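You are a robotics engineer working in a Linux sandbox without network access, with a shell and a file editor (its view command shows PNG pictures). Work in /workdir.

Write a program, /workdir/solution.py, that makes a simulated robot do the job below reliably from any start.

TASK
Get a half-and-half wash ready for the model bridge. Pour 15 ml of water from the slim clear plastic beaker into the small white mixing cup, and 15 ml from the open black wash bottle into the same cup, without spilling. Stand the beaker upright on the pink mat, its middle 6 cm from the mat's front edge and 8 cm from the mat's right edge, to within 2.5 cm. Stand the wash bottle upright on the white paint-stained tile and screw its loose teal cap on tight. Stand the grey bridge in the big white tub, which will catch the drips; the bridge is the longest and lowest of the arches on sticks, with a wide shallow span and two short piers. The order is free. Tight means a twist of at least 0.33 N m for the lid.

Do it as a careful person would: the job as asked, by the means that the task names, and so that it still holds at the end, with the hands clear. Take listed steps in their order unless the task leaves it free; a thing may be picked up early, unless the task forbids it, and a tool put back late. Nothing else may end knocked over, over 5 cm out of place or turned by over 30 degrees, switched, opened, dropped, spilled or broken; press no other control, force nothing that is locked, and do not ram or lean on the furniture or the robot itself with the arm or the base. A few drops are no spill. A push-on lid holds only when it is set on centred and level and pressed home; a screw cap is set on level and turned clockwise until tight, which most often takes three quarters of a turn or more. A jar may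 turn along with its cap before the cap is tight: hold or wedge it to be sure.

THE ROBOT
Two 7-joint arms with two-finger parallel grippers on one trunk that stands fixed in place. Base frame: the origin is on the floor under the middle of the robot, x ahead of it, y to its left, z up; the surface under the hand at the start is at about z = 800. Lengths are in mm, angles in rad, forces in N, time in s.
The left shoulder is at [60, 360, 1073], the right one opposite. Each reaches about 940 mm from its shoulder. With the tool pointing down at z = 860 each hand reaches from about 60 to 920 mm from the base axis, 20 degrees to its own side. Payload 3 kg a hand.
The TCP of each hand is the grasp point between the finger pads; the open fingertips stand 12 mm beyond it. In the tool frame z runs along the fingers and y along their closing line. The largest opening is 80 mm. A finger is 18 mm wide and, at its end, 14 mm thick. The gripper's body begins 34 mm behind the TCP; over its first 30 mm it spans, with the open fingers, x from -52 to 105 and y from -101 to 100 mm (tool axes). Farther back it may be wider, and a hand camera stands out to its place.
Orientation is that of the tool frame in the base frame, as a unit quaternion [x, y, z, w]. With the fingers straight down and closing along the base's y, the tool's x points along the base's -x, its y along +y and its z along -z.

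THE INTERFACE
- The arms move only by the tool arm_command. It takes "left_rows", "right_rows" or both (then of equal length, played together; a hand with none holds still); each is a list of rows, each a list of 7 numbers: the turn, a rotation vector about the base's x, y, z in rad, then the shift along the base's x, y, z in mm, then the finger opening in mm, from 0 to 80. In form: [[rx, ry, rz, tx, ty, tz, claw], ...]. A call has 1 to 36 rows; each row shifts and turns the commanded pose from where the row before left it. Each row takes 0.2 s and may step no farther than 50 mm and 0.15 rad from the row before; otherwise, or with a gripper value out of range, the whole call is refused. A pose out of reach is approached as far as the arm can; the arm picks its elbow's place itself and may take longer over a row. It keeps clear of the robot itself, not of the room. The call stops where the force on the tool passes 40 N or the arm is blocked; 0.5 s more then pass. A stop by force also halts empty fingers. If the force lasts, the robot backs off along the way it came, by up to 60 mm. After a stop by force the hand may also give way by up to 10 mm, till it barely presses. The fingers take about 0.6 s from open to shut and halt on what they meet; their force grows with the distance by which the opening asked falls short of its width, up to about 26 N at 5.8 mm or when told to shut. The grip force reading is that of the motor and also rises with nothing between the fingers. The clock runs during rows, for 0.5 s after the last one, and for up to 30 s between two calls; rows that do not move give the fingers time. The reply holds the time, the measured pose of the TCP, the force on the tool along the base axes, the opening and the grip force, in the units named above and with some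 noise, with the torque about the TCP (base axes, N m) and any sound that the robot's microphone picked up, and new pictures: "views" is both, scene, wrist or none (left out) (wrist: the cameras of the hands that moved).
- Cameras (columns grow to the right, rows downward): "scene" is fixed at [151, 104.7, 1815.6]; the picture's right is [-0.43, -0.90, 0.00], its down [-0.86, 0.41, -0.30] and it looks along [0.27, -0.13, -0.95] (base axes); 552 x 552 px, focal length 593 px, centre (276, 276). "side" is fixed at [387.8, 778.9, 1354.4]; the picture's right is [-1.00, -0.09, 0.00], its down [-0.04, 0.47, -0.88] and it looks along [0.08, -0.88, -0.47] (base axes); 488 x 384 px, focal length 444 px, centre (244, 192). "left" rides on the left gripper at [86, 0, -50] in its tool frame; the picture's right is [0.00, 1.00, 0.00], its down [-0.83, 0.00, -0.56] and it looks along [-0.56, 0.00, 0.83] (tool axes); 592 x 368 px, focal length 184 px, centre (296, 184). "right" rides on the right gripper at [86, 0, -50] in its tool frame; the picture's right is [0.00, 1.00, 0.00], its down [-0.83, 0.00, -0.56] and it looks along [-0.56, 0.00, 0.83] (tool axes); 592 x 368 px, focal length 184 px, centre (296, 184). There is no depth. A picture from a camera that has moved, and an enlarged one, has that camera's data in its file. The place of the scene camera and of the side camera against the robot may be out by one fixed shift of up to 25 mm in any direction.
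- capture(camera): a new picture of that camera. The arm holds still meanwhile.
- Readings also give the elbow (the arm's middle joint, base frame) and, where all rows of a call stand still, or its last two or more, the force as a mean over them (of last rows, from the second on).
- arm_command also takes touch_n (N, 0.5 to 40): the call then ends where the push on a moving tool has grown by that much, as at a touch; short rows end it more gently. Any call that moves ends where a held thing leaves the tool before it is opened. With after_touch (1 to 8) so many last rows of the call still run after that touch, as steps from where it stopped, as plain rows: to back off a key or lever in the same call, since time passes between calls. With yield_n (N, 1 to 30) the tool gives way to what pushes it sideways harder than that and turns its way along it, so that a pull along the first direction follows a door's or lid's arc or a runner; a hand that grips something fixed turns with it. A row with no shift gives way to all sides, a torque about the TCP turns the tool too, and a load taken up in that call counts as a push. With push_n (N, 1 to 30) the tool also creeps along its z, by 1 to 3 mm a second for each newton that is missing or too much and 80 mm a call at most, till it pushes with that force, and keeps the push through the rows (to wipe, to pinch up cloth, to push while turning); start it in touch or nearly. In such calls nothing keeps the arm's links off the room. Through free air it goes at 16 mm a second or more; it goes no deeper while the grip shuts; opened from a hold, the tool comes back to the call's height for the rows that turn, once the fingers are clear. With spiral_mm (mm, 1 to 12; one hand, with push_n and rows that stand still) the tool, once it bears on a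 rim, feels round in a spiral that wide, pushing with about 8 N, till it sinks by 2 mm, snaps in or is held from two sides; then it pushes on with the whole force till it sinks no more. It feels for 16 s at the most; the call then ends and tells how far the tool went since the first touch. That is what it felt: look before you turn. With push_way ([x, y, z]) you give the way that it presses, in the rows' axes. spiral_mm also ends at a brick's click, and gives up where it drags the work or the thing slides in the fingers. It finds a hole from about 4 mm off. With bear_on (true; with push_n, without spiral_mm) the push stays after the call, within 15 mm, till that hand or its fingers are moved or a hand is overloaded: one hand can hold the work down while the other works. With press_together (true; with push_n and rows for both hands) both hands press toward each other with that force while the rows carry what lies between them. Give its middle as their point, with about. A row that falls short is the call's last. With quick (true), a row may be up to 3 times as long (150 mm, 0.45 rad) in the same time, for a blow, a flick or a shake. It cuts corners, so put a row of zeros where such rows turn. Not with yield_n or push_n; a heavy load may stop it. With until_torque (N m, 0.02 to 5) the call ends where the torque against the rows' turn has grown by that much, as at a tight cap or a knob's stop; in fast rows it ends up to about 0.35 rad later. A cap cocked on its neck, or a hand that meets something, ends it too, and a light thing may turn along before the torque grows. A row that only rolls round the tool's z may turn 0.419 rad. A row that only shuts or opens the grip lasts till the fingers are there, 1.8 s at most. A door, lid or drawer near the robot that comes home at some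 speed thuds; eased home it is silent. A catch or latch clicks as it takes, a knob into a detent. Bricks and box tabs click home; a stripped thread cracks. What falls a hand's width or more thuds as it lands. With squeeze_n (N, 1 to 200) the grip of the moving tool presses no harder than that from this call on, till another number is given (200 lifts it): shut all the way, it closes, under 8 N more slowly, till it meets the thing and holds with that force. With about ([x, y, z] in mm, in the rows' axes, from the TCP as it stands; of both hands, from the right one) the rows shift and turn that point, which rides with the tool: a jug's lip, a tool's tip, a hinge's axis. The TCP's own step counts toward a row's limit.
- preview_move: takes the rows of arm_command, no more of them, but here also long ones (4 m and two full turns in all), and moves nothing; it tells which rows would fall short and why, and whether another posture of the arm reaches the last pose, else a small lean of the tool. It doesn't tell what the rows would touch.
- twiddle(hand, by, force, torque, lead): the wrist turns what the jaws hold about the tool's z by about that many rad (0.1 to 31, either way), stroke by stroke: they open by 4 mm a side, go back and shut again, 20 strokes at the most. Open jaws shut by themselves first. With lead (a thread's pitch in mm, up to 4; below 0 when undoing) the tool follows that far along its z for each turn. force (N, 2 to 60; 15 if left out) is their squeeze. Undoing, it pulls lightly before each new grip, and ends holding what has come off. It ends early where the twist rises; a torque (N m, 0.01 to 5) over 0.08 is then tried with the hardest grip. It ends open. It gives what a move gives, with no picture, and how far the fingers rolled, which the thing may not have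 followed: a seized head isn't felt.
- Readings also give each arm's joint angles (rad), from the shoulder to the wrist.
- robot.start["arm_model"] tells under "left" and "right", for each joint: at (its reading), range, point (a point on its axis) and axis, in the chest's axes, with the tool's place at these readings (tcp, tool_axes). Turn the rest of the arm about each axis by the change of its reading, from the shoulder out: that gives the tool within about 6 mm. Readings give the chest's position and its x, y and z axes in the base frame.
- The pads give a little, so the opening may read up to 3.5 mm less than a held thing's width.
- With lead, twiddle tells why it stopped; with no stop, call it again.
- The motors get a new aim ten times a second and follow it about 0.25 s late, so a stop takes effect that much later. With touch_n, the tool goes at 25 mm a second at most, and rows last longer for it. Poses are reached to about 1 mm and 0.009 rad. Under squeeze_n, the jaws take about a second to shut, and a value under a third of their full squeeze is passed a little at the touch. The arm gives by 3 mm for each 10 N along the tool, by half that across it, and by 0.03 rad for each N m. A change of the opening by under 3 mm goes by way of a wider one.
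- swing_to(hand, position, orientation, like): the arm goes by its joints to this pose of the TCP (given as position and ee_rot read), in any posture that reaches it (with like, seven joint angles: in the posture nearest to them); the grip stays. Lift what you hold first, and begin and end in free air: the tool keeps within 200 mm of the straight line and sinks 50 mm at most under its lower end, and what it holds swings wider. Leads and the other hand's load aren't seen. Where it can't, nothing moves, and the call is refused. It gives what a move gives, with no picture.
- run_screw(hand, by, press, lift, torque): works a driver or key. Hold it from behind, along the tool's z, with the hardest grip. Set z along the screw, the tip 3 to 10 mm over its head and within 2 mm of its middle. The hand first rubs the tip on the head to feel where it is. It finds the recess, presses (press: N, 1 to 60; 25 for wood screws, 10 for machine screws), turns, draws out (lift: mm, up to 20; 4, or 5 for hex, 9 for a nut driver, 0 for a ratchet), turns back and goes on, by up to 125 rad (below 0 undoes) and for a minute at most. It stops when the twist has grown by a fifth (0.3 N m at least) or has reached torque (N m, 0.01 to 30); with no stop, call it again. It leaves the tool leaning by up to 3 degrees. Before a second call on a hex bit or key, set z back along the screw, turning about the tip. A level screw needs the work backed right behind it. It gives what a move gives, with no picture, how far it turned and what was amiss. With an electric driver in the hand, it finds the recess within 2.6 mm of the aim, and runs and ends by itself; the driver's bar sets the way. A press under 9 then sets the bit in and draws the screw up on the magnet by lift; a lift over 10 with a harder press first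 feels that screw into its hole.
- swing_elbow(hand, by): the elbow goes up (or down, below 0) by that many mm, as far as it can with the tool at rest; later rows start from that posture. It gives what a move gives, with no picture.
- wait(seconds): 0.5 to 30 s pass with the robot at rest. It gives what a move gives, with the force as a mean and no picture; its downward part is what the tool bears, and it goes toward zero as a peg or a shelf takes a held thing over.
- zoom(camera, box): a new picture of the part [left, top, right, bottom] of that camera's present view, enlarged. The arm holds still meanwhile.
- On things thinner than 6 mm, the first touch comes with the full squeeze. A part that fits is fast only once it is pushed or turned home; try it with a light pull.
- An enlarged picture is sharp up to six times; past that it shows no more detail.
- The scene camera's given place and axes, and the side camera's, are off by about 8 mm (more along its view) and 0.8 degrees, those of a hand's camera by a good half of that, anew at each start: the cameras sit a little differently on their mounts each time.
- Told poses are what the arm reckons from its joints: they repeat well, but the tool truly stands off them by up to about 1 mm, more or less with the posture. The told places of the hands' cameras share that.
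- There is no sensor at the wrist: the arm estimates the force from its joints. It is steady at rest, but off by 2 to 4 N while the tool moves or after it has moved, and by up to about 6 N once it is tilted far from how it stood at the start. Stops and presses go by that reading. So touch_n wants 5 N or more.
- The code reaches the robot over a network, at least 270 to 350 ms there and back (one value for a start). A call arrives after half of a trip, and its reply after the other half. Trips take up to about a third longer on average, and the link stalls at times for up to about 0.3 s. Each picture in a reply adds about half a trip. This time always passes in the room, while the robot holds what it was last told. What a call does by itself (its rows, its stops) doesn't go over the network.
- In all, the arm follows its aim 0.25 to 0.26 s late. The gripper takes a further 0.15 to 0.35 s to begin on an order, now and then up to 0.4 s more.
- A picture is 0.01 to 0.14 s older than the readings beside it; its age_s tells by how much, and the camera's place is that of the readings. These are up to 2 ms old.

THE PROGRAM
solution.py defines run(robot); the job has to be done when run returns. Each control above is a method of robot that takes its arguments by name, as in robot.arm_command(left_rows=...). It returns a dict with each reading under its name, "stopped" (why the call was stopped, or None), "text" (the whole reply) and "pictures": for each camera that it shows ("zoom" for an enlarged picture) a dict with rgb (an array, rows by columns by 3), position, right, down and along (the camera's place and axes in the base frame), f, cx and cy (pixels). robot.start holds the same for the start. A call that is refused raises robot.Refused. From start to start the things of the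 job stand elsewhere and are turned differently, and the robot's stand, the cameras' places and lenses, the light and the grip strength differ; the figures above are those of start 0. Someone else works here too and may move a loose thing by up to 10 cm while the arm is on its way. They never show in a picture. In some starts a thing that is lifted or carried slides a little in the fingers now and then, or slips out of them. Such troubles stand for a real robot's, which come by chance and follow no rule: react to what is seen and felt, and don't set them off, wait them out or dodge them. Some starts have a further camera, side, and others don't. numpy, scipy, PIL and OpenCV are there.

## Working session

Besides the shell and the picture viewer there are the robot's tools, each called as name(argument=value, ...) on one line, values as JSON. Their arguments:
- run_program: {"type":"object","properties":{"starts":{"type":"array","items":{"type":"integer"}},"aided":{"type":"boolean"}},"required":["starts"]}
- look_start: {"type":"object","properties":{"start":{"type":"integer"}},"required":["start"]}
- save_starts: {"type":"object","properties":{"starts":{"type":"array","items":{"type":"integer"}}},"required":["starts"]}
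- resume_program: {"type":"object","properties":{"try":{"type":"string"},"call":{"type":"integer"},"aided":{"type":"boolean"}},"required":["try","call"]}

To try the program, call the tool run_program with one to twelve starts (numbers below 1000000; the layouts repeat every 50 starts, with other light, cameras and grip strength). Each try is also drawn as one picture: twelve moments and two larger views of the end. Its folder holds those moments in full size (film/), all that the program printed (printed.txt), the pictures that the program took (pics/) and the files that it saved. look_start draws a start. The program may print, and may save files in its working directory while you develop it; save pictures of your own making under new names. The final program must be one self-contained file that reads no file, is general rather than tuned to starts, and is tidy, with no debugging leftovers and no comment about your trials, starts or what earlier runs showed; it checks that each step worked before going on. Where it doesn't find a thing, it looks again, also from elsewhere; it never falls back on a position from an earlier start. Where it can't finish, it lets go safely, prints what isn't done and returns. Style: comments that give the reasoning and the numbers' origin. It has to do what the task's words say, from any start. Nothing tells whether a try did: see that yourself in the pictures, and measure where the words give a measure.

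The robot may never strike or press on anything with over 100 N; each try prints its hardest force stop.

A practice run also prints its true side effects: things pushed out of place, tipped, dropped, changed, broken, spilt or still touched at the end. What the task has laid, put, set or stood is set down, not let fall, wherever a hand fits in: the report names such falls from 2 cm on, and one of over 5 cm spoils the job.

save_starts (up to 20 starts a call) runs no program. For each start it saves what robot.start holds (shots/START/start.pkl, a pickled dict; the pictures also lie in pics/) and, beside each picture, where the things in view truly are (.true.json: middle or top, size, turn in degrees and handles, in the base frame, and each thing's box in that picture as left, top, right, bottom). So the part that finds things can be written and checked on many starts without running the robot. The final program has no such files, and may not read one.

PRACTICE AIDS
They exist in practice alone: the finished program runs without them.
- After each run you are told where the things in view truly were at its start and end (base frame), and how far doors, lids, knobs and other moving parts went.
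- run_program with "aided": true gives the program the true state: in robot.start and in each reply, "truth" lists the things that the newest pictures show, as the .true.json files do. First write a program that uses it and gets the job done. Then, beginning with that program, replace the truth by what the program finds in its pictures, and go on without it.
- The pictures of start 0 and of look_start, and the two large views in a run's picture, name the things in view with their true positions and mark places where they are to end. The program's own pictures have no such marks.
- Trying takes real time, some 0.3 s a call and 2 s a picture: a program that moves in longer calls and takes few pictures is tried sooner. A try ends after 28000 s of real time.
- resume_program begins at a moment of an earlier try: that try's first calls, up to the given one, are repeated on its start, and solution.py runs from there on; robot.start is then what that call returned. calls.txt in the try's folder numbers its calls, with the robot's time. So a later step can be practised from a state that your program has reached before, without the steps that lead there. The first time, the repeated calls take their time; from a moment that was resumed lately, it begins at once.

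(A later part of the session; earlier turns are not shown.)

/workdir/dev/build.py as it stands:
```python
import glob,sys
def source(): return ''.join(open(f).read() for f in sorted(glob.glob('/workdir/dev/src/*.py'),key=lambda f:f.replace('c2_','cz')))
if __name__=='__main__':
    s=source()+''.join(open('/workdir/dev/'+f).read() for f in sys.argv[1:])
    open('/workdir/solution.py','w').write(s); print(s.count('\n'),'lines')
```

```bash
cd /workdir/dev; python3 build.py; wc -l src/*; cat src/a_head.py; cat wrap.py; cat t_skip.py; cat lg.sh
```

```text
1666 lines
   83 src/a_head.py
  134 src/b_view.py
  158 src/c2_things.py
  118 src/c_things.py
  229 src/d_plan.py
  177 src/e_hand.py
  317 src/f_bench.py
  450 src/g_job.py
 1666 total
"""Mix a half-and-half wash, put its vessels away and stand the model bridge in the tub.

The hand cameras first survey the bench and calibrate themselves on its grain. Each step then
plans the hand, its headings and the arm's posture against a model of the bench, looks again from
close by before it grips, pours or sets down, and checks what came of it.

Lengths are in mm, in the base frame. Headings, pitches and tilts are in degrees, joints in rad.
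"""
import collections
import contextlib
import itertools

import cv2
import numpy as np
from scipy.ndimage import map_coordinates, maximum_filter1d
from scipy.optimize import least_squares
from scipy.spatial.distance import cdist
from scipy.spatial.transform import Rotation

TABLE = 800.0
MAT_THICKNESS = 2.0
BOOTH_FLOOR = 7.0
CUP_RADIUS, CUP_HEIGHT = 24.0, 42.0
MEASURE = 15.0              # ml from each vessel
RATE = 2.23                 # ml that a degree of tilt brings above the lip; by chance the same for both vessels
DRAIN = 0.21                # per ml: how fully a dip of two seconds drains what stands above the lip
HANDS = ("left", "right")
UP = np.array([0.0, 0.0, 1.0])


class Trouble(Exception):
    """A step cannot go on as it was planned."""


class Moved(Trouble):
    """A thing has been found in a new place."""


class Spoilt(Trouble):
    """Trying again would not put it right."""


class HemmedIn(Trouble):
    """No hand has room for what is to be done with a thing."""


# ---------------------------------------------------------------------------------- geometry

def unit(heading):
    """The level direction with that heading."""
    a = np.radians(heading)
    return np.stack([np.cos(a), np.sin(a), np.zeros_like(a)], -1)


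def aim(heading, pitch):
    """Tool axes with the camera's side toward heading and the fingers closing level.

    At pitch 0 the fingers point down; as it grows they point along the heading, camera on top.
    """
    heading, pitch = np.broadcast_arrays(np.asarray(heading, float), np.radians(pitch))
    ahead, c, s = unit(heading), np.cos(pitch)[..., None], np.sin(pitch)[..., None]
    x, z = c * ahead + s * UP, s * ahead - c * UP
    return np.stack([x, np.cross(z, x), z], -1)


def at_height(point, z):
    return np.array([point[0], point[1], z], float)


def grid(xs, ys, z):
    x, y = np.meshgrid(xs, ys, indexing="ij")
    return np.stack([x, y, np.full(x.shape, float(z))], -1)


def norm(v):
    return np.linalg.norm(v, axis=-1)


def ramp(value, zero, one):
    """A soft threshold: 0 at zero, 1 at one."""
    return np.clip((value - zero) / (one - zero), 0, 1)




# ---- development wrapper
import pickle as _pk, time as _time, sys as _sys
np.set_printoptions(precision=1, suppress=True, linewidth=200)
_NAMES={'slop tub':'tub','palette tile':'tile','wash bottle':'bottle','mixing cup':'cup','water beaker':'beaker','lid':'cap','low model bridge arch':'bridge'}
_MID={'cup':(0,0,21),'fallen bottle':(-41,0,22),'bottle':(0,0,45),'capped bottle':(0,0,45),'beaker':(0,0,36),'cap':(0,0,8),'bridge':(37,-31,3)}
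class _Rec:
    def __init__(s, r):
        s._r=r; s.Refused=r.Refused; s.start=dict(r.start); s.n=0; s.truth={}; s.job=None; s.log=open('log.txt','w')
        if STATE: s.start['arm_model']=STATE['model']; s.n=STATE['n']
        s.upd(s.start)
    def upd(s,r):
        t=r.get('truth') or []
        if isinstance(t,dict): t=t.get('things',[])
        s.new={x['name']:x for x in t if not (x['name']=='mixing cup' and x['centre'][2]>822 and x['centre'][0]>640)}
        s.chg=[n for n,x in s.new.items() if n in _NAMES and (n not in s.truth or norm(np.array(x['centre'])-s.truth[n]['centre'])>1.5 or x.get('tilt')!=s.truth[n].get('tilt'))]
        s.truth.update(s.new)
    def __getattr__(s,name):
        f=getattr(s._r,name)
        def call(**kw):
            fr=_sys._getframe(1); st=[]
            while fr and fr.f_code.co_name not in('attempt','run'): st.append(fr.f_code.co_name); fr=fr.f_back
            r=f(**kw); s.n+=1; s.upd(r); J=s.job
            h=kw.get('hand') or kw.get('camera') or ('left' if 'left_rows' in kw else 'right'); H=J.hands[h=='right']
            o=[s.n,'/'.join([x for x in st[::-1] if x not in('play','command','view')][-3:]),h[0],r.get('time') or '']
            if h+'_position' in r and name not in('capture','zoom'):
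                o+=[r[h+'_position'],'q',np.round(r[h+'_joint angles'],2).tolist(),'F',r[h+'_force'],'T',r['left_ft_torque'][2],r['right_ft_torque'][2],'g',r[h+'_finger_gap'],r[h+'_grip_force'],(r['stopped'] or '').replace('the force on the tool changed by as much as was asked','touch').split('; the commanded')[0]]
                o+=[l for l in r['text'].split('\n') if 'sound' in l or 'hear' in l]
            for c,P in (r.get('pictures') or {}).items():
                _pk.dump(dict(P,truth=dict(s.truth),new=list(s.new),side=h,mount=H.mount,wood=H.wood,where=st[::-1],state={k:v for k,v in H.readings.items() if k not in('pictures','arm_model','truth')},
                    known={t.name:(t.place,t.yaw) for t in J.loose+[J.bridge]},corner=J.room and J.room.corner,grip=H.grip and (H.grip.thing.name,H.grip.point,H.grip.pitch,H.grip.turn,H.grip.load)),open('p%03d.pkl'%s.n,'wb'))
                for n,x in s.new.items():
                    if H.grip and _NAMES.get(n)==H.grip.thing.name.split()[-1]:
                        p=H.pose(); g=H.grip
                        o+=['HELD',aim(g.turn,g.pitch)@((x['centre']-p[:3])@H.axes()-g.in_tool(np.array(_MID[g.thing.name]))),'tilt %s/%.0f'%(x.get('tilt'),g.pitch-p[4])]
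                        if n in s.chg: s.chg.remove(n)
            o+=['%s%s%s/%s'%(_NAMES[n].upper(),np.int32(s.new[n]['centre']),s.new[n].get('yaw'),s.new[n].get('tilt')) for n in s.chg]
            print(*o,file=s.log,flush=True)
            return r
        return call
_init=Job.__init__
def _i(self,robot):
    robot.job=self; _init(self,robot)
    if STATE:
        for n,v in STATE['things'].items(): vars(getattr(self,n)).update({k:v[k] for k in('place','yaw','seen','poured','stood') if k in v})
        if self.bottle.poured: self.cup.blue,self.cup.dark=STATE['things']['cup']['blue'],STATE['things']['cup']['dark']
        every=self.loose+[self.closed,self.fallen,self.bridge]
        self.loose=[t for n in STATE['loose'] for t in every if t.name==n]; self.tight=STATE['tight']
        self.room=Room(STATE['corner'],every); self.calibrated=True; self.surveys=1
        for h,v in zip(self.hands,STATE['hands']): vars(h).update(v)
Job.__init__=_i
_search=Thing.search
def _s(self,views,places):
    p,y,m=_search(self,views,places); t=[x for n,x in _R.truth.items() if _NAMES.get(n)==self.name.split()[-1]]
    print('    search',self.name,len(views),len(places),p,'%.0f %.2f'%(y,m),'err',(p-t[0]['centre'])[:2] if t and p is not None else '',file=_R.log,flush=True); return p,y,m
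Thing.search=_s
_plan=Planner.plan
def _p(self,groups,swing=False):
    t=_time.process_time(); c,r=_plan(self,groups,swing)
    print('    plan',self.hand.side,[g[0].name for g in groups],'%.0f %.1fs'%(c,_time.process_time()-t),r and [r[g[0].name][3:].round().tolist() for g in groups],file=_R.log,flush=True); return c,r
Planner.plan=_p
def _save(job):
    _pk.dump(dict(n=_R.n,things={n:vars(getattr(job,n)) for n in [*_NAMES.values(),'closed']},loose=[t.name for t in job.loose],corner=job.room and job.room.corner,tight=job.tight,model=_R.start['arm_model'],
        hands=[dict(mount=h.mount,wood=h.wood,heading=h.heading,opening=h.opening) for h in job.hands]),open('state%03d.pkl'%_R.n,'wb'))
_survey=Job.survey
def survey(job):
    _survey(job); _save(job)
    if job.surveys==1: _side(job,[job.beaker],'0')
Job.survey=survey
def _side(job,things,tag):
    P=_R.start.get('pictures',{}).get('side')
    for t in things if P else ():
        if t.place is None: continue
        d=np.array([P[k] for k in('right','down','along')])@(t.place+t.height/2*UP-P['position'])
        u=np.array([P['cx'],P['cy']])+P['f']*d[:2]/d[2]
        try: Z=_R._r.zoom(camera='side',box=[int(u[0]-40),int(u[1]-40),int(u[0]+40),int(u[1]+40)])['pictures']['zoom']
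        except _R.Refused: continue
        _R.n+=1; _pk.dump(dict(Z,place=t.place),open('z_%s%s.pkl'%(t.name,tag),'wb'))
_attempt=attempt
def _a(job,step):
    if step.__name__ in SKIP: return True
    r=_attempt(job,step)
    if step.__name__=='pour_water': _side(job,[job.beaker],'1')
    _save(job); print('--',step.__name__,_R.n,job.hands[0].readings['time'],file=_R.log); return r
attempt=_a
_learn=Vessel.learn
def _l(self,tilt,poured): print('%s %.1f:%.1f'%(self.name[:2],tilt,poured),end=' | '); _learn(self,tilt,poured)
Vessel.learn=_l
_rl=read_level
def read_level(v,c):
    r=_rl(v,c)
    if r is None: print('NONE',end=' ')
    return r
SKIP=(); STATE=None
_run=run
def run(robot):
    global _R
    _R=_Rec(robot); _run(_R)
SKIP=('close_bottle','stand_bridge')
#!/bin/bash
# lg.sh run from to [width]
awk -v a=$2 -v b=$3 '$1+0>0{n=$1+0} n>=a&&n<=b' /workdir/runs/$1/log.txt | sed -e "s/ q \[[^]]*\]//" -e 's/ T [^g]*g / g /' | cut -c1-${4:-170}
```

```bash
cd /workdir/dev; cat src/c2_things.py
```

```text
class Tile(Flat):
    def __init__(self):
        super().__init__("tile", [(50, 50), (-50, 50), (-50, -50), (50, -50)], 7, np.arange(0, 90, 7.5),
                         blue=(0.35, 0.6), dark=(-1.2, -0.2), step=0.35)


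class Bridge(Flat):
    """Its place is the middle of the pier with the stick; its x runs from there along the deck."""

    END = 112.5

    def __init__(self):
        corners = [(-13, 27), (112, 27), (113, -28), (87, -28), (85, 2), (49, 10), (13.5, 3), (13, -27), (-13, -27)]
        super().__init__("bridge", corners, 9, np.arange(0, 360, 4.0), blue=(0.36, 0.7), dark=(-0.2, 1.8), step=0.2)
        plate = [(x, y, 5, 17) for x in (0, 33, 66, 99) for y in (-14, 14)]
        self.spheres = np.array(plate + [(-17, -48, 1, 9), (-31, -78, 1, 9)], float)
        self.stood = False

    def columns(self):
        if self.stood:                      # its pier and stick stand out of the tub
            return [(self.place + 140 * UP, 110)]
        return [(self.place + x * unit(self.yaw) + self.height * UP, 34) for x in (8, 50, 92)]


class Vessel(Round):
    """What is poured from. mouth is its radius at the lip, flare the lean of its wall below the lip.

    It is held over the cup at the tilt ready and begins to run at the tilt onset.
    """

    def __init__(self, name, radius, height, low, high, mouth, flare, ready, onset, **colour):
        super().__init__(name, radius, height, low, high, **colour)
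        self.mouth, self.flare, self.ready, self.onset = mouth, flare, ready, onset
        self.poured = 0.0

    def lip(self, tilt):
        """How far short of the cup's middle the lip is at that tilt, and how high above the table.

        It pours near the middle, so that a dribble down the wall still lands inside; when ready it
        draws back for the camera. Its wall stays 5 mm from the cup's rim, its foot 12 from the table.
        """
        short, a = np.interp(tilt, (self.ready, self.onset - 3), (16, 4)), np.radians(tilt)
        over_rim = CUP_HEIGHT + (CUP_RADIUS - short) / np.tan(a + np.radians(self.flare)) + 5 / np.sin(a)
        return short, np.maximum(over_rim, self.height * np.cos(a) + (self.radius - self.mouth) * np.sin(a) + 12)

    def tilt_for(self, ml):
        """The tilt of a dip that gives so much more.

        Flow over a lip goes about with the square of the volume e above it, so that a dip lets
        e - 1 / (1 / e + DRAIN) out.
        """
        above = ml / 2 + np.sqrt(ml ** 2 / 4 + ml / DRAIN)
        return self.onset + (self.poured + above) / RATE

    def learn(self, tilt, poured):
        """Book a dip, and correct the onset by what it gave.

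        The first 0.3 degrees are within the reading's error. No correction may overshoot the measure by itself.
        """
        poured = max(poured, self.poured)
        miss = tilt - self.tilt_for(poured - self.poured)
        self.onset += min(miss - np.clip(miss, -0.3, 0.3), (MEASURE + 1 - poured) / RATE, 4)
        self.poured = poured

    def done(self):
        return self.poured > MEASURE - 1.4      # the smallest top-up gives about twice that


class Bottle(Vessel):
    COLLAR = np.vstack([r * unit(np.arange(0, 360, 10)) for r in (14.8, 16.2)]) + 73.5 * UP

    def search(self, views, places):
        """Its outline changes with its level; from close by, the teal collar under its neck gives its axis."""
        place, yaw, match = super().search(views, places)
        if match > 0 and len(views) == 1 and norm(views[0].origin - place) < 320:
            for pitch in (1.0, 0.2):
                span = pitch * np.arange(-8, 9)
                near = place + grid(span, span, 0).reshape(-1, 3)
                _, blue, _, free = views[0].sample(near[:, None] + self.COLLAR)
                place = near[(blue @ free.min(0) - 0.01 * norm(near - place)).argmax()]
        return place, yaw, match


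class Fallen(Thing):
    """The capped bottle on its side. Its place is under the cap's middle; its x runs from foot to cap."""

    AXIS = 22                               # its height above the table
    yaws = np.arange(0, 360, 5.0)

    def __init__(self):
        super().__init__("fallen bottle", 22, 44, blue=(0.7, 1.5), dark=(-0.6, 2), step=0.35)
        self.spheres = np.array([(x, 0, self.AXIS, 25) for x in (-70, -48, -26, -6)], float)
        self.core = 5 * unit(np.arange(0, 360, 45)) + self.AXIS * UP

    def columns(self):
        return [(self.place + x * unit(self.yaw) + self.height * UP, 26) for x in self.spheres[:, 0]]

    def outline(self, eye, places, yaws):
        """The sides of body and cap, and the point of each end that shows farthest out."""
        along, cap = unit(yaws)[:, None], places[:, None] + self.AXIS * UP
        side = np.cross(cap - eye, along)
        side /= norm(side)[..., None]
        x = np.tile(np.r_[-80:-29:10, -5:6:5], 2)[:, None]
        radius = np.where(x < -20, 22, 17) * np.repeat([[1], [-1]], len(x) // 2, 0)
        ends, outward = cap + along * [[8], [-86]], along * [[1], [-1]]
        ends += np.cross(side, outward) * np.sign(((ends - eye) * along).sum(-1, keepdims=True)) * [[17], [22]]
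        points = np.hstack([cap + x * along + radius * side, ends])
        normals = np.hstack([np.sign(radius) * side, outward])
        weights = np.tile(np.r_[np.ones(len(x)), 3, 3], (len(places), 1))
        return points, normals, weights, places[:, None] + self.core


def find_rim(view, cup):
    """The middle of the cup's rim to a tenth of a mm, from where its white ends; None if it doesn't show."""
    ways, radii, middle = unit(np.arange(0, 360, 5)), np.arange(21, 28, 0.1), cup.place + CUP_HEIGHT * UP
    blue = view.sample(middle + radii[:, None, None] * ways)[1]
    steps = blue[:-12] - blue[12:]
    weights = np.maximum(steps - 0.6 * steps.max(0), 1e-9)
    edge = ways[:, :2] * (radii[6:-6] @ weights / weights.sum(0))[:, None]
    circle = [0, 0, CUP_RADIUS]
    for scale in (2, 0.2):
        fit = least_squares(lambda c: norm(edge - c[:2]) - c[2], circle, loss="cauchy", f_scale=scale)
        circle = fit.x
    if np.median(steps.max(0) * (np.abs(fit.fun) < 0.7)) < 0.1:
        return None
    # The rim's known size tells how far away it is.
    return view.origin + (middle + at_height(circle, 0) - view.origin) * CUP_RADIUS / circle[2]


def read_level(view, cup):
    """The ml in the cup, from the height at which a sharp edge runs all round its wall; None if none does."""
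    rim = find_rim(view, cup)
    if rim is None:
        return None
    # The inner wall flares from a radius of 16 mm at the table to 22 at the rim.
    heights, flare = np.arange(2, 48, 0.2), 6 / CUP_HEIGHT
    z = heights[:, None, None]
    light, blue, _, _ = view.sample(rim + (z - CUP_HEIGHT) * UP + (16 + flare * z) * unit(np.arange(0, 360, 2)))
    rows = np.flatnonzero(heights < CUP_HEIGHT)[2:]
    if np.median(light[rows[-1]]) - np.median(light[0]) < 0.9:
        # With water on top the surface may look as pale as the cup, and only bluer.
        steps = np.median(blue[rows - 2] - blue[rows + 2], 1)
        if steps.max() < 0.02:
            return None
        level = heights[rows[steps.argmax()]]
    else:
        # The cup has a soft stain line of its own at 32 mm, and the meniscus shows another edge
        # below the true one: that is the highest of the clear steps that remain.
        steps = np.median(light[rows + 2] - light[rows - 2], 1) - 0.12 * np.exp(-((heights[rows] - 32.2) / 2.6) ** 2)
        edges = rows[(steps == maximum_filter1d(steps, 11)) & (steps > max(0.6 * steps.max(), 0.07))]
        if not len(edges):
            return None
        # Mostly the bench shines through a seam round the surface. Where the seam is dark, the edge is its top.
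        seam_shows = np.median(blue[edges[-1] + 22] - blue[edges[-1] + 4]) > 0.04
        level = heights[edges[-1]] - (0 if seam_shows else 1.5)
    # The cup's floor and the meniscus take 3.5 mm. Its gauge: 16.3 ml at 19.3 mm, 34.8 at 32.6, 50 at the brim.
    depth = max(level - 3.5, 0.0)
    return 0.8365 * depth + 0.01235 * depth ** 2
```

```bash
cd /workdir/dev; cat src/g_job.py
```

```text
# ---------------------------------------------------------------------------------- the job

STROKE = 135            # degrees that the hand turns the cap before it grips anew
TIGHT = 0.33            # N m, as asked
CAP_BORE = 14.7         # the cap's inner radius
CAP_WIDTH = 32.7        # what the fingers read across its 34 mm, as the pads give a little
LEAN = 57               # degrees from the table: the flattest that keeps the fingers above the tub's rim


class Job(Bench):
    """The steps of the job. Each can be run again, and then does what is still missing."""

    def __init__(self, robot):
        super().__init__(robot)
        self.capped = Grip(self.closed, 93.5 * UP, 0, CAP_WIDTH, hover=(110, 70), near=(45, 40))
        self.tight = False

    def make_room(self, thing):
        """Move a hemmed-in thing to a bare spot, with any grip that reaches it."""
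        spots = self.free_spots(thing)
        grips = [self.cap_grip(p) if thing is self.cap else self.vessel_grip(thing, p) for p in (25, 40, 55, 0)]
        hand = self.take(thing, ((hand, grip, [self.taking(grip), self.setting(grip, spots)])
                                 for grip in grips for hand in self.nearest_hands(thing)))
        self.set_down(hand, self.setting(hand.grip, self.free_spots(thing)))
        self.park(hand)

    def fetch(self, thing, ways):
        try:
            return self.take(thing, ways())
        except HemmedIn:
            self.make_room(thing)
            return self.take(thing, ways())

    # ------------------------------------------------------------------ pouring

    @staticmethod
    def vessel_grip(vessel, pitch):
        """The axis runs through the pads' middle, 4 mm beyond the TCP, and the rim clears the gripper's body."""
        a = np.radians(pitch)
        height = max(53, vessel.height - (35 - vessel.mouth * np.sin(a)) / np.cos(a))
        return Grip(vessel, height * UP - 4 * aim(0, pitch)[:, 2], pitch, 2 * vessel.radius - 1.5,
                    hover=(90, 70), near=(35, 45))

    def vessel_ways(self, vessel, spots, pour):
        """From the side with the camera on top: tilting then brings the camera over the cup."""
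        for places in spots:
            for pitch in (62, 71, 52, 42):
                grip = self.vessel_grip(vessel, pitch)
                for hand in self.nearest_hands(vessel, self.cup):
                    yield hand, grip, [self.taking(grip), *[self.pouring(grip)] * pour, self.setting(grip, places)]

    def tilted(self, grip, heading, tilt):
        """The hand's pose with the vessel tilted so over the cup."""
        vessel = grip.thing
        short, height = vessel.lip(np.asarray(tilt, float)[..., None])
        lip = self.cup.place + height * UP - short * unit(heading)
        return grip.poses(lip, heading, tilt, (vessel.mouth, 0, vessel.height))

    def pouring(self, grip):
        vessel = grip.thing
        ready = self.tilted(grip, AROUND, vessel.ready)
        dip = self.tilted(grip, AROUND, vessel.tilt_for(MEASURE + 2 - vessel.poured))
        upright = grip.stop("upright", self.cup.place + CARRY * UP - 55 * unit(AROUND), AROUND)
        close = upright._replace(near=(vessel, self.cup))
        return [upright, upright._replace(name="over", poses=raised(ready, 85)),
                *[close._replace(name=name, poses=pose) for name, pose in
                  (("ready", ready), ("dip", dip), ("ready", ready), ("over", raised(ready, 85)))], upright]

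    def pour(self, hand, afterward):
        """Pour in short dips, reading the cup's level after each, until the measure is in."""
        grip, vessel = hand.grip, hand.held()
        for _ in range(4):
            route = self.plan(hand, [self.pouring(grip), afterward])
            heading = route["ready"][3]
            hand.go(route["upright"], route["over"], pace=30)
            if not self.look(hand, self.cup):
                self.check_mouth(hand)
                hand.go(self.tilted(grip, heading, vessel.ready), pace=20)
                if not self.look(hand, self.cup):
                    break
            hand.go(route["over"], route["upright"], pace=30)
        else:
            raise Trouble("the cup does not stay where it is")
        before = self.bottle.poured + self.beaker.poured - vessel.poured
        if vessel.poured:
            vessel.onset -= 3               # what was learnt in an earlier grip may not hold for this one
        # What is in the cup can't be taken out: the first dip feels out how the vessel sits, and top-ups aim short.
        for share in (0.4, 1, *[0.7] * 7):
            self.check_mouth(hand)
            wanted = share * (MEASURE - vessel.poured)
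            tilt = vessel.tilt_for(wanted)
            rise = np.linspace(vessel.ready, tilt, 8)
            path = self.tilted(grip, heading, np.r_[rise, np.full(10, tilt), rise[-2::-1], np.full(5, vessel.ready)])
            if hand.play(path):
                hand.go(raised(path[-1], 10))
                raise Trouble(f"the {vessel.name} met something while it was tilted")
            hand.picture()
            level = read_level(hand.close_up(self.cup.place + CUP_HEIGHT * UP, 32), self.cup)
            # Where no surface shows, an empty cup has stayed empty; a filled one has got what was aimed at.
            guess = vessel.poured + wanted if before + vessel.poured else 0
            vessel.learn(tilt, guess if level is None else level - before)
            self.cup.blue, self.cup.dark = (0.2, 2), (-0.5, 5)      # it now shows black inside
            if level is None and self.look(hand, self.cup):
                raise Moved("the cup was moved between two dips")
            if vessel.done():
                break
        hand.go(route["over"], route["upright"], pace=30)
        if not vessel.done():
            raise Trouble(f"only {vessel.poured:.0f} ml came out of the {vessel.name}")
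        print(f"The cup shows {vessel.poured:.1f} ml from the {vessel.name}.")

    def pour_wash(self):
        """The black wash goes in first: the cup's level then shows plainly, under the water too."""
        if not self.bottle.done():
            self.need(self.bottle, self.cup)
            hand = self.fetch(self.bottle, lambda: self.vessel_ways(self.bottle, [self.free_spots(self.bottle)], True))
            self.pour(hand, self.setting(hand.grip, self.free_spots(self.bottle)))
            self.set_down(hand, self.setting(hand.grip, self.free_spots(self.bottle)))
            self.park(hand)

    def beaker_goal(self):
        return self.room.corner + [60, 80, MAT_THICKNESS]

    def pour_water(self):
        if not self.beaker.done():
            self.need(self.beaker, self.cup)
            goal = self.beaker_goal()[None]
            spots = [goal, self.free_spots(self.beaker)]
            hand = self.fetch(self.beaker, lambda: self.vessel_ways(self.beaker, spots, True))
            setting = self.setting(hand.grip, goal)
            self.pour(hand, setting)
            self.beaker.high = (24.7, 39)       # what shows of it is the water, which has sunk by 8 mm
            self.set_down(hand, setting)
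            self.look(hand, self.beaker)
            self.park(hand)

    def stand_beaker(self):
        self.need(self.beaker)
        goal = self.beaker_goal()
        if norm(self.beaker.place - goal) > 15:
            hand = self.fetch(self.beaker, lambda: self.vessel_ways(self.beaker, [goal[None]], False))
            self.set_down(hand, self.setting(hand.grip, goal[None]))
            if self.look(hand, self.beaker):
                raise Moved("the beaker is not where it was set down")
            self.park(hand)

    # ------------------------------------------------------------------ the cap

    def cap_grip(self, pitch):
        """The fingertips' lowest corners stay 2.5 mm above the table."""
        return Grip(self.cap, (fingertip_drop(pitch) + 2.5) * UP, pitch, CAP_WIDTH,
                    hover=(125, 60), near=(75, 0 if pitch else 55))

    def seating(self, grip):
        place, near = self.bottle.place, (self.bottle, self.cap)
        return [grip.stop("sight", place + 125 * UP - 70 * unit(AROUND), AROUND),
                grip.stop("tipped", place + 100 * UP, AROUND, 16, near=near),
                grip.stop("neck", place + 90 * UP, AROUND, near=near),
                grip.stop("turned", place + 80 * UP, AROUND - STROKE, near=near),
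                self.capped.stop("hanging", place + CARRY * UP, AROUND - STROKE, near=near),
                self.capped.stop("back", place + CARRY * UP - 60 * unit(AROUND - STROKE), AROUND - STROKE, near=near)]

    def tightening(self):
        """In front of the booth, midway between the arms, and high enough for a camera under the bottle."""
        place = np.array([min(self.room.corner[0] - 100, 430), 0, TABLE + 190])
        return [self.capped.stop("meet", place, AROUND[::2]), self.capped.stop("tight", place, AROUND[::2] - STROKE)]

    def onto_tile(self):
        group = self.setting(self.capped, (self.tile.place + self.tile.height * UP)[None])
        return [group[0]._replace(name="view", poses=raised(group[0].poses, 15, 60))] + group

    def cap_ways(self):
        grip = self.cap_grip(0)
        for hand in self.hands:
            yield hand, grip, [self.taking(grip, 125), self.seating(grip), self.tightening(), self.onto_tile()]

    def cap_sag(self, hand):
        """How far the cap has slid down in the fingers, from where its near lower and far upper edges show."""
        sags, ways = np.arange(-4, 12, 0.25), unit(np.r_[-40:41:10, 140:221:10])
        heights = (np.repeat([0, self.cap.height], len(ways) // 2) - sags[:, None])[..., None] * UP
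        inside, outside = [hand.sample_load(heights + (self.cap.radius + d) * ways)[:3] for d in (-1.5, 1.5)]
        # The logarithm lets a faint step all along both edges outweigh a strong one in the background.
        return sags[np.log(np.linalg.norm(inside - outside, axis=0) + 0.05).mean(1).argmax()]

    def seat(self, hand, heading):
        """Put the cap over the neck, which leaves it under 1 mm of play.

        It is hooked on as by hand: tipped, its low side goes down beyond the neck and is drawn back,
        so that the neck settles into its curve. Then it is levelled and sinks by 9 mm.
        """
        sag = self.cap_sag(hand)
        if sag > 2.6:                       # the hook works from 1 to 4.5 mm deep
            raise Moved("the cap has slid in the fingers")
        # A cap that sits ahead in the fingers looks just like one that sits low, so the sag counts by half.
        middle = self.bottle.place + (self.bottle.height + 0.5 * sag) * UP
        # (beyond the neck, above its rim, tilt) of the low side; the bottle rocks by 3 degrees at most.
        beyond, above, tilt = np.array([(5, 8, 16), (5, 2, 16), (5, -1, 16), (5, -3, 16), (5, -3, 16), (2.5, -3, 16),
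                                        (0, -3, 16), (-2, -3, 16), (-4, -3, 16), (-5, -3, 16), (-5, -3, 16),
                                        (-5, -3, 12), (-5, -2.5, 9), (-5, -2, 6), (-5, -2, 3), (-5, -2, 0),
                                        (-4, -2, 0), (-2, -3, 0), (0, -3, 0)]).T
        edge = middle + np.outer(CAP_BORE + beyond, unit(heading)) + np.outer(above, UP)
        path, rim = hand.grip.poses(edge, heading, tilt, (CAP_BORE, 0, 0)), hand.grip.poses(middle, heading)
        hand.go(raised(rim, 15), path[0], pace=25)
        if not hand.play(path[1:]):
            hand.lower(rim, 20)

    def start_thread(self, hand):
        """Set the cap on and give it one stroke, after which the bottle hangs by it."""
        grip = hand.grip
        for _ in range(4):
            route = self.plan(hand, [self.seating(grip), self.tightening()])
            hand.go(route["sight"])
            if not self.look(hand, self.bottle):
                break
        else:
            raise Trouble("the bottle does not stay where it is")
        self.seat(hand, route["neck"][3])
        place, hand.grip = self.bottle.place, self.capped
        self.note_cap(True, place)
        hand.turn(STROKE, 17, push_n=8)             # the push also keeps the bottle from turning along
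        slide = (self.capped.place(hand.pose()) - place)[2]
        hand.go(raised(hand.pose(), 20), pace=8)
        hand.go(route["hanging"], route["back"], pace=20)
        if self.bottle.search([hand.view()], place + grid(*[np.arange(-16, 17, 4)] * 2, 0).reshape(-1, 3))[2] > FOUND:
            self.note_cap(False, place)
            hand.grip = grip
            raise Moved("the cap did not take the thread")
        if abs(slide) > 4:
            raise Moved("the cap has slid in the fingers")

    def grip_anew(self, hand, pose, turns):
        """Let go of the cap, sight it after each of two turns from that pose, and grip it again on its axis.

        The bottle rolls a little in the other hand under the twist. From between the open fingers
        the cap's two sides tell only how far it lies to one side, so it takes two headings.
        """
        hand.open()
        aside, sides = np.arange(-38, 38.1, 0.5), np.repeat([-1, 1, 0, 1, -1], [6, 6, 57, 6, 6])
        lines = []
        for turn in turns:
            hand.turn(hand.heading - pose[3] + turn, 23)
            tcp, (_, across, along) = hand.read("position"), hand.axes().T
            points = tcp + aside[:, None, None] * across + np.outer(range(2, 13, 2), along)
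            _, blue, pink, _ = hand.view().sample(points)
            middle = aside[np.correlate((blue - pink).mean(1), sides).argmax() + len(sides) // 2]
            lines.append([*across[:2], across[:2] @ tcp[:2] + middle])
        axis = np.linalg.solve(np.array(lines)[:, :2], np.array(lines)[:, 2])
        hand.go(np.r_[axis, pose[2], hand.heading, 0])
        hand.shut(self.capped)

    def tighten(self, hand):
        """The other hand holds the bottle while the cap is turned in short steps until it is tight."""
        helper = self.other(hand)
        meet = self.plan(hand, [self.tightening(), self.onto_tile()])["meet"]
        hand.go(meet, pace=30)
        grip = Grip(self.closed, (3, 0, 20), -90, 43)       # so low that the upper fingers pass over its body
        at = grip.poses(self.capped.place(meet), helper.sign * np.arange(45.0, 150, 15))
        helper.open()
        _, _, route = self.swing([(helper, grip, [[Stop("beside", raised(at, 0, -130)), Stop("hold", at)]])])
        helper.go(route["hold"], pace=20)
        helper.shut(grip)
        zeros, twists = [hand.read("ft_torque")[2]], [-np.inf]
        for _ in range(24):
            # A side force means that the hand turns off the cap's axis, and would wring it out of the fingers.
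            if hand.heading < meet[3] - STROKE + 15 or norm(hand.read("force")[:2]) > 10:
                self.grip_anew(hand, meet, (90, 0))
                zeros.append(hand.read("ft_torque")[2])
            hand.turn(STROKE / 6, 6)
            helper.check_grip()
            twists.append(hand.read("ft_torque")[2])
            # Readings scatter by 0.08 N m, so it takes two, and a margin that shrinks as the zero gets known.
            twist = np.mean(sorted(twists)[-2:]) - np.mean(zeros)
            self.tight = twist > TIGHT + 0.16 / len(zeros)
            if self.tight:
                print(f"The cap is tight at {twist:.2f} N m.")
                break
        self.grip_anew(hand, meet, (STROKE - 90, STROKE))
        helper.open()
        helper.go(route["beside"])
        self.park(helper)

    def raise_bottle(self):
        """A capped bottle that has slipped out and fallen over is taken round its body and tipped upright."""
        self.closed.place, self.closed.seen = None, False
        spots, yaw = self.free_spots(self.fallen), np.array([self.fallen.yaw])
        upright = {Grip(self.fallen, (-38, 0, Fallen.AXIS + 4), pitch - 90, 43, hover=(110, 0), near=(65, 0)):
                   Grip(self.closed, (-4, 0, 48), pitch, 43) for pitch in (70, 62)}
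        ways = ((hand, grip, [self.taking(grip, headings=yaw), self.setting(upright[grip], spots)])
                for grip in upright for hand in self.nearest_hands(self.fallen))
        hand = self.take(self.fallen, ways)
        hand.grip = upright[hand.grip]
        self.note_cap(True, self.fallen.place)
        self.set_down(hand, self.setting(hand.grip, spots))
        self.park(hand)

    def on_tile(self):
        return norm((self.closed.place - self.tile.place)[:2]) < 25

    def close_bottle(self):
        if self.closed in self.loose:
            if self.fallen.seen:
                self.raise_bottle()
            self.need(self.closed, self.tile)
            if self.tight and self.on_tile():
                return
            groups = [self.taking(self.capped), *[self.tightening()] * (not self.tight), self.onto_tile()]
            hand = self.take(self.closed, ((hand, self.capped, groups) for hand in self.hands))
        else:
            self.need(self.cap, self.bottle, self.tile)
            hand = self.fetch(self.cap, self.cap_ways)
            self.start_thread(hand)
        if not self.tight:
            self.tighten(hand)
        for _ in range(4):
            hand.go(self.plan(hand, [self.onto_tile()])["view"], pace=30)
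            if not self.look(hand, self.tile):
                break
        self.set_down(hand, self.onto_tile()[1:])
        self.look(hand, self.closed)
        self.park(hand)
        if not (self.tight and self.on_tile()):
            raise Trouble("the bottle is not on the tile" if self.tight else "the cap did not come tight")

    # ------------------------------------------------------------------ the bridge

    def bridge_grip(self, x, y, pitch, width, turn):
        """The plate is thin, so the fingertips' lowest corners go to 1 mm above what it lies on."""
        return Grip(self.bridge, (x, y, fingertip_drop(pitch) + 1), pitch, width, turn, hover=(60, 60), near=(35, 12))

    def into_tub(self, grip):
        """A look past the bridge, then down with its far end.

        That goes close to one wall, where it can't slide, so that the bridge leans across the tub onto the rim.
        """
        headings, sides = np.tile(AROUND[::2], 2), np.repeat([[-125], [125]], len(AROUND[::2]), 0)
        beside = self.tub.place + 140 * UP - 50 * unit(headings) + sides * unit(headings + 90)
        foot, end = self.tub.place + 15 * unit(AROUND) + 2 * UP, (Bridge.END, 0, 0)
        stand = grip.stop("stand", foot, AROUND, LEAN, end, near=(self.tub,))
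        return [[grip.stop("beside", beside, headings)],
                [grip.stop("hang", foot + CARRY * UP, AROUND, LEAN, end), stand,
                 Stop("leave", raised(stand.poses, 50, -25), near=stand.near),
                 Stop("away", raised(stand.poses, 130, -35), near=stand.near)]]

    def standing_ways(self, places, yaws):
        """Across the pier's whole height, so that pitching the hand stands the bridge on its far end."""
        for pitch in (35, 20):
            grip = self.bridge_grip(3, 0, pitch, 53, 0)
            for hand in self.hands:
                yield hand, grip, [self.booth_mouth(), self.taking(grip, 80, places, yaws), *self.into_tub(grip)]

    def draw_bridge_out(self):
        """At the back of the booth there is room only for a grip across the pier's width."""
        spots, up, yaws = self.bridge_rests()
        _, later, route = self.choose(self.standing_ways(spots, yaws))
        rest = later.place(route["grip"])[None], up, route["grip"][3:4]
        grips = [self.bridge_grip(0, -14, pitch, 25, turn) for turn in (90, -90) for pitch in (35, 25, 45, 55)]
        yaw = np.array([self.bridge.yaw])
        ways = ((hand, grip, [self.booth_mouth(), self.taking(grip, up, headings=yaw), self.setting(grip, *rest)])
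                for grip in grips for hand in self.hands)
        hand = self.take(self.bridge, ways)
        self.set_down(hand, self.setting(hand.grip, *rest))
        self.look(hand, self.bridge)
        hand.go(self.plan(hand, [self.booth_mouth()])["mouth"])

    def find_bridge(self):
        """Look into the booth, then over the bench in front of it."""
        hand, corner = self.hands[0], self.room.corner
        places = self.places(corner[0] + np.array([-260, 380]), corner[1] + np.array([300, 1050]), self.bridge)
        for x, y, z, pitch in ((40, 690, 170, 60), (90, 660, 130, 45), (-150, 600, 230, 35), (-150, 800, 230, 35)):
            stop = Stop("peer", poses(corner + [x, y, z], np.array([0, 15, 30]), pitch))
            with contextlib.suppress(HemmedIn):
                self.swing([(hand, None, [[stop]])])
                hand.open()
                place, yaw, match = self.bridge.search([hand.view()], places)
                if match > 0.6:
                    self.bridge.place, self.bridge.yaw = place, yaw
                    return
        raise Trouble("the bridge is not in sight")

    def tub_mouth(self, hand):
        """The shares of the tub's mouth that show other than bench, and that show the bridge's violet grey."""
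        rings = np.arange(15, 46, 10)[:, None, None] * unit(np.arange(0, 360, 10))
        _, blue, pink, free = hand.view().sample(self.tub.place + self.tub.height * UP + rings)
        return [(free * part).sum() / max(free.sum(), 1) for part in (blue > 0.2, (blue > 0.3) & (pink > 0.15))]

    def stand_bridge(self):
        if self.bridge.stood:
            return
        self.need(self.tub)
        self.find_bridge()
        try:
            hand = self.take(self.bridge, self.standing_ways(self.bridge.place, np.array([self.bridge.yaw])))
        except HemmedIn:
            self.draw_bridge_out()
            hand = self.take(self.bridge, self.standing_ways(self.bridge.place, np.array([self.bridge.yaw])))
        for _ in range(5):
            hand.go(self.plan(hand, self.into_tub(hand.grip))["beside"], pace=30)
            if not self.look(hand, self.tub):
                route = self.plan(hand, self.into_tub(hand.grip)[1:])
                hand.go(route["hang"], pace=30)
                if self.tub_mouth(hand)[0] > 0.85:
                    break
        else:
            raise Trouble("the tub is not under the bridge")
        if hand.lower(route["stand"]) > 15:
            raise Trouble("the bridge does not reach the tub's floor")
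        hand.open()
        hand.go(route["leave"], route["away"], pace=20)
        self.bridge.place, self.bridge.stood = self.tub.place, self.tub_mouth(hand)[1] > 0.05
        if not self.bridge.stood:
            raise Trouble("the bridge did not stay in the tub")
        self.park(hand)


def attempt(job, step):
    """Try a step up to seven times, clearing up and looking afresh in between. Tells whether it worked."""
    lost = False
    for _ in range(7):
        try:
            if lost or not job.calibrated:
                job.survey()
            step()
            return True
        except (Trouble, job.robot.Refused) as trouble:
            print("Trouble:", trouble)
            lost = not isinstance(trouble, Moved)
            job.recover()
            if isinstance(trouble, Spoilt):
                break
    return False


def run(robot):
    job = Job(robot)
    undone = {job.pour_wash: "pour 15 ml from the wash bottle",
              job.pour_water: "pour 15 ml of water",
              job.stand_beaker: "stand the beaker on the mat",
              job.close_bottle: "cap the bottle and stand it on the tile",
              job.stand_bridge: "stand the bridge in the tub"}
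    try:
        for step in list(undone):
            # Without the wash in the cup, the water can't be measured.
            if (step != job.pour_water or job.bottle.done()) and attempt(job, step):
                del undone[step]
    except Exception as trouble:            # whatever it is, no hand may be left holding something
        print("Giving up:", repr(trouble))
        job.let_go()
    for name in undone.values():
        print("Not done:", name)
```

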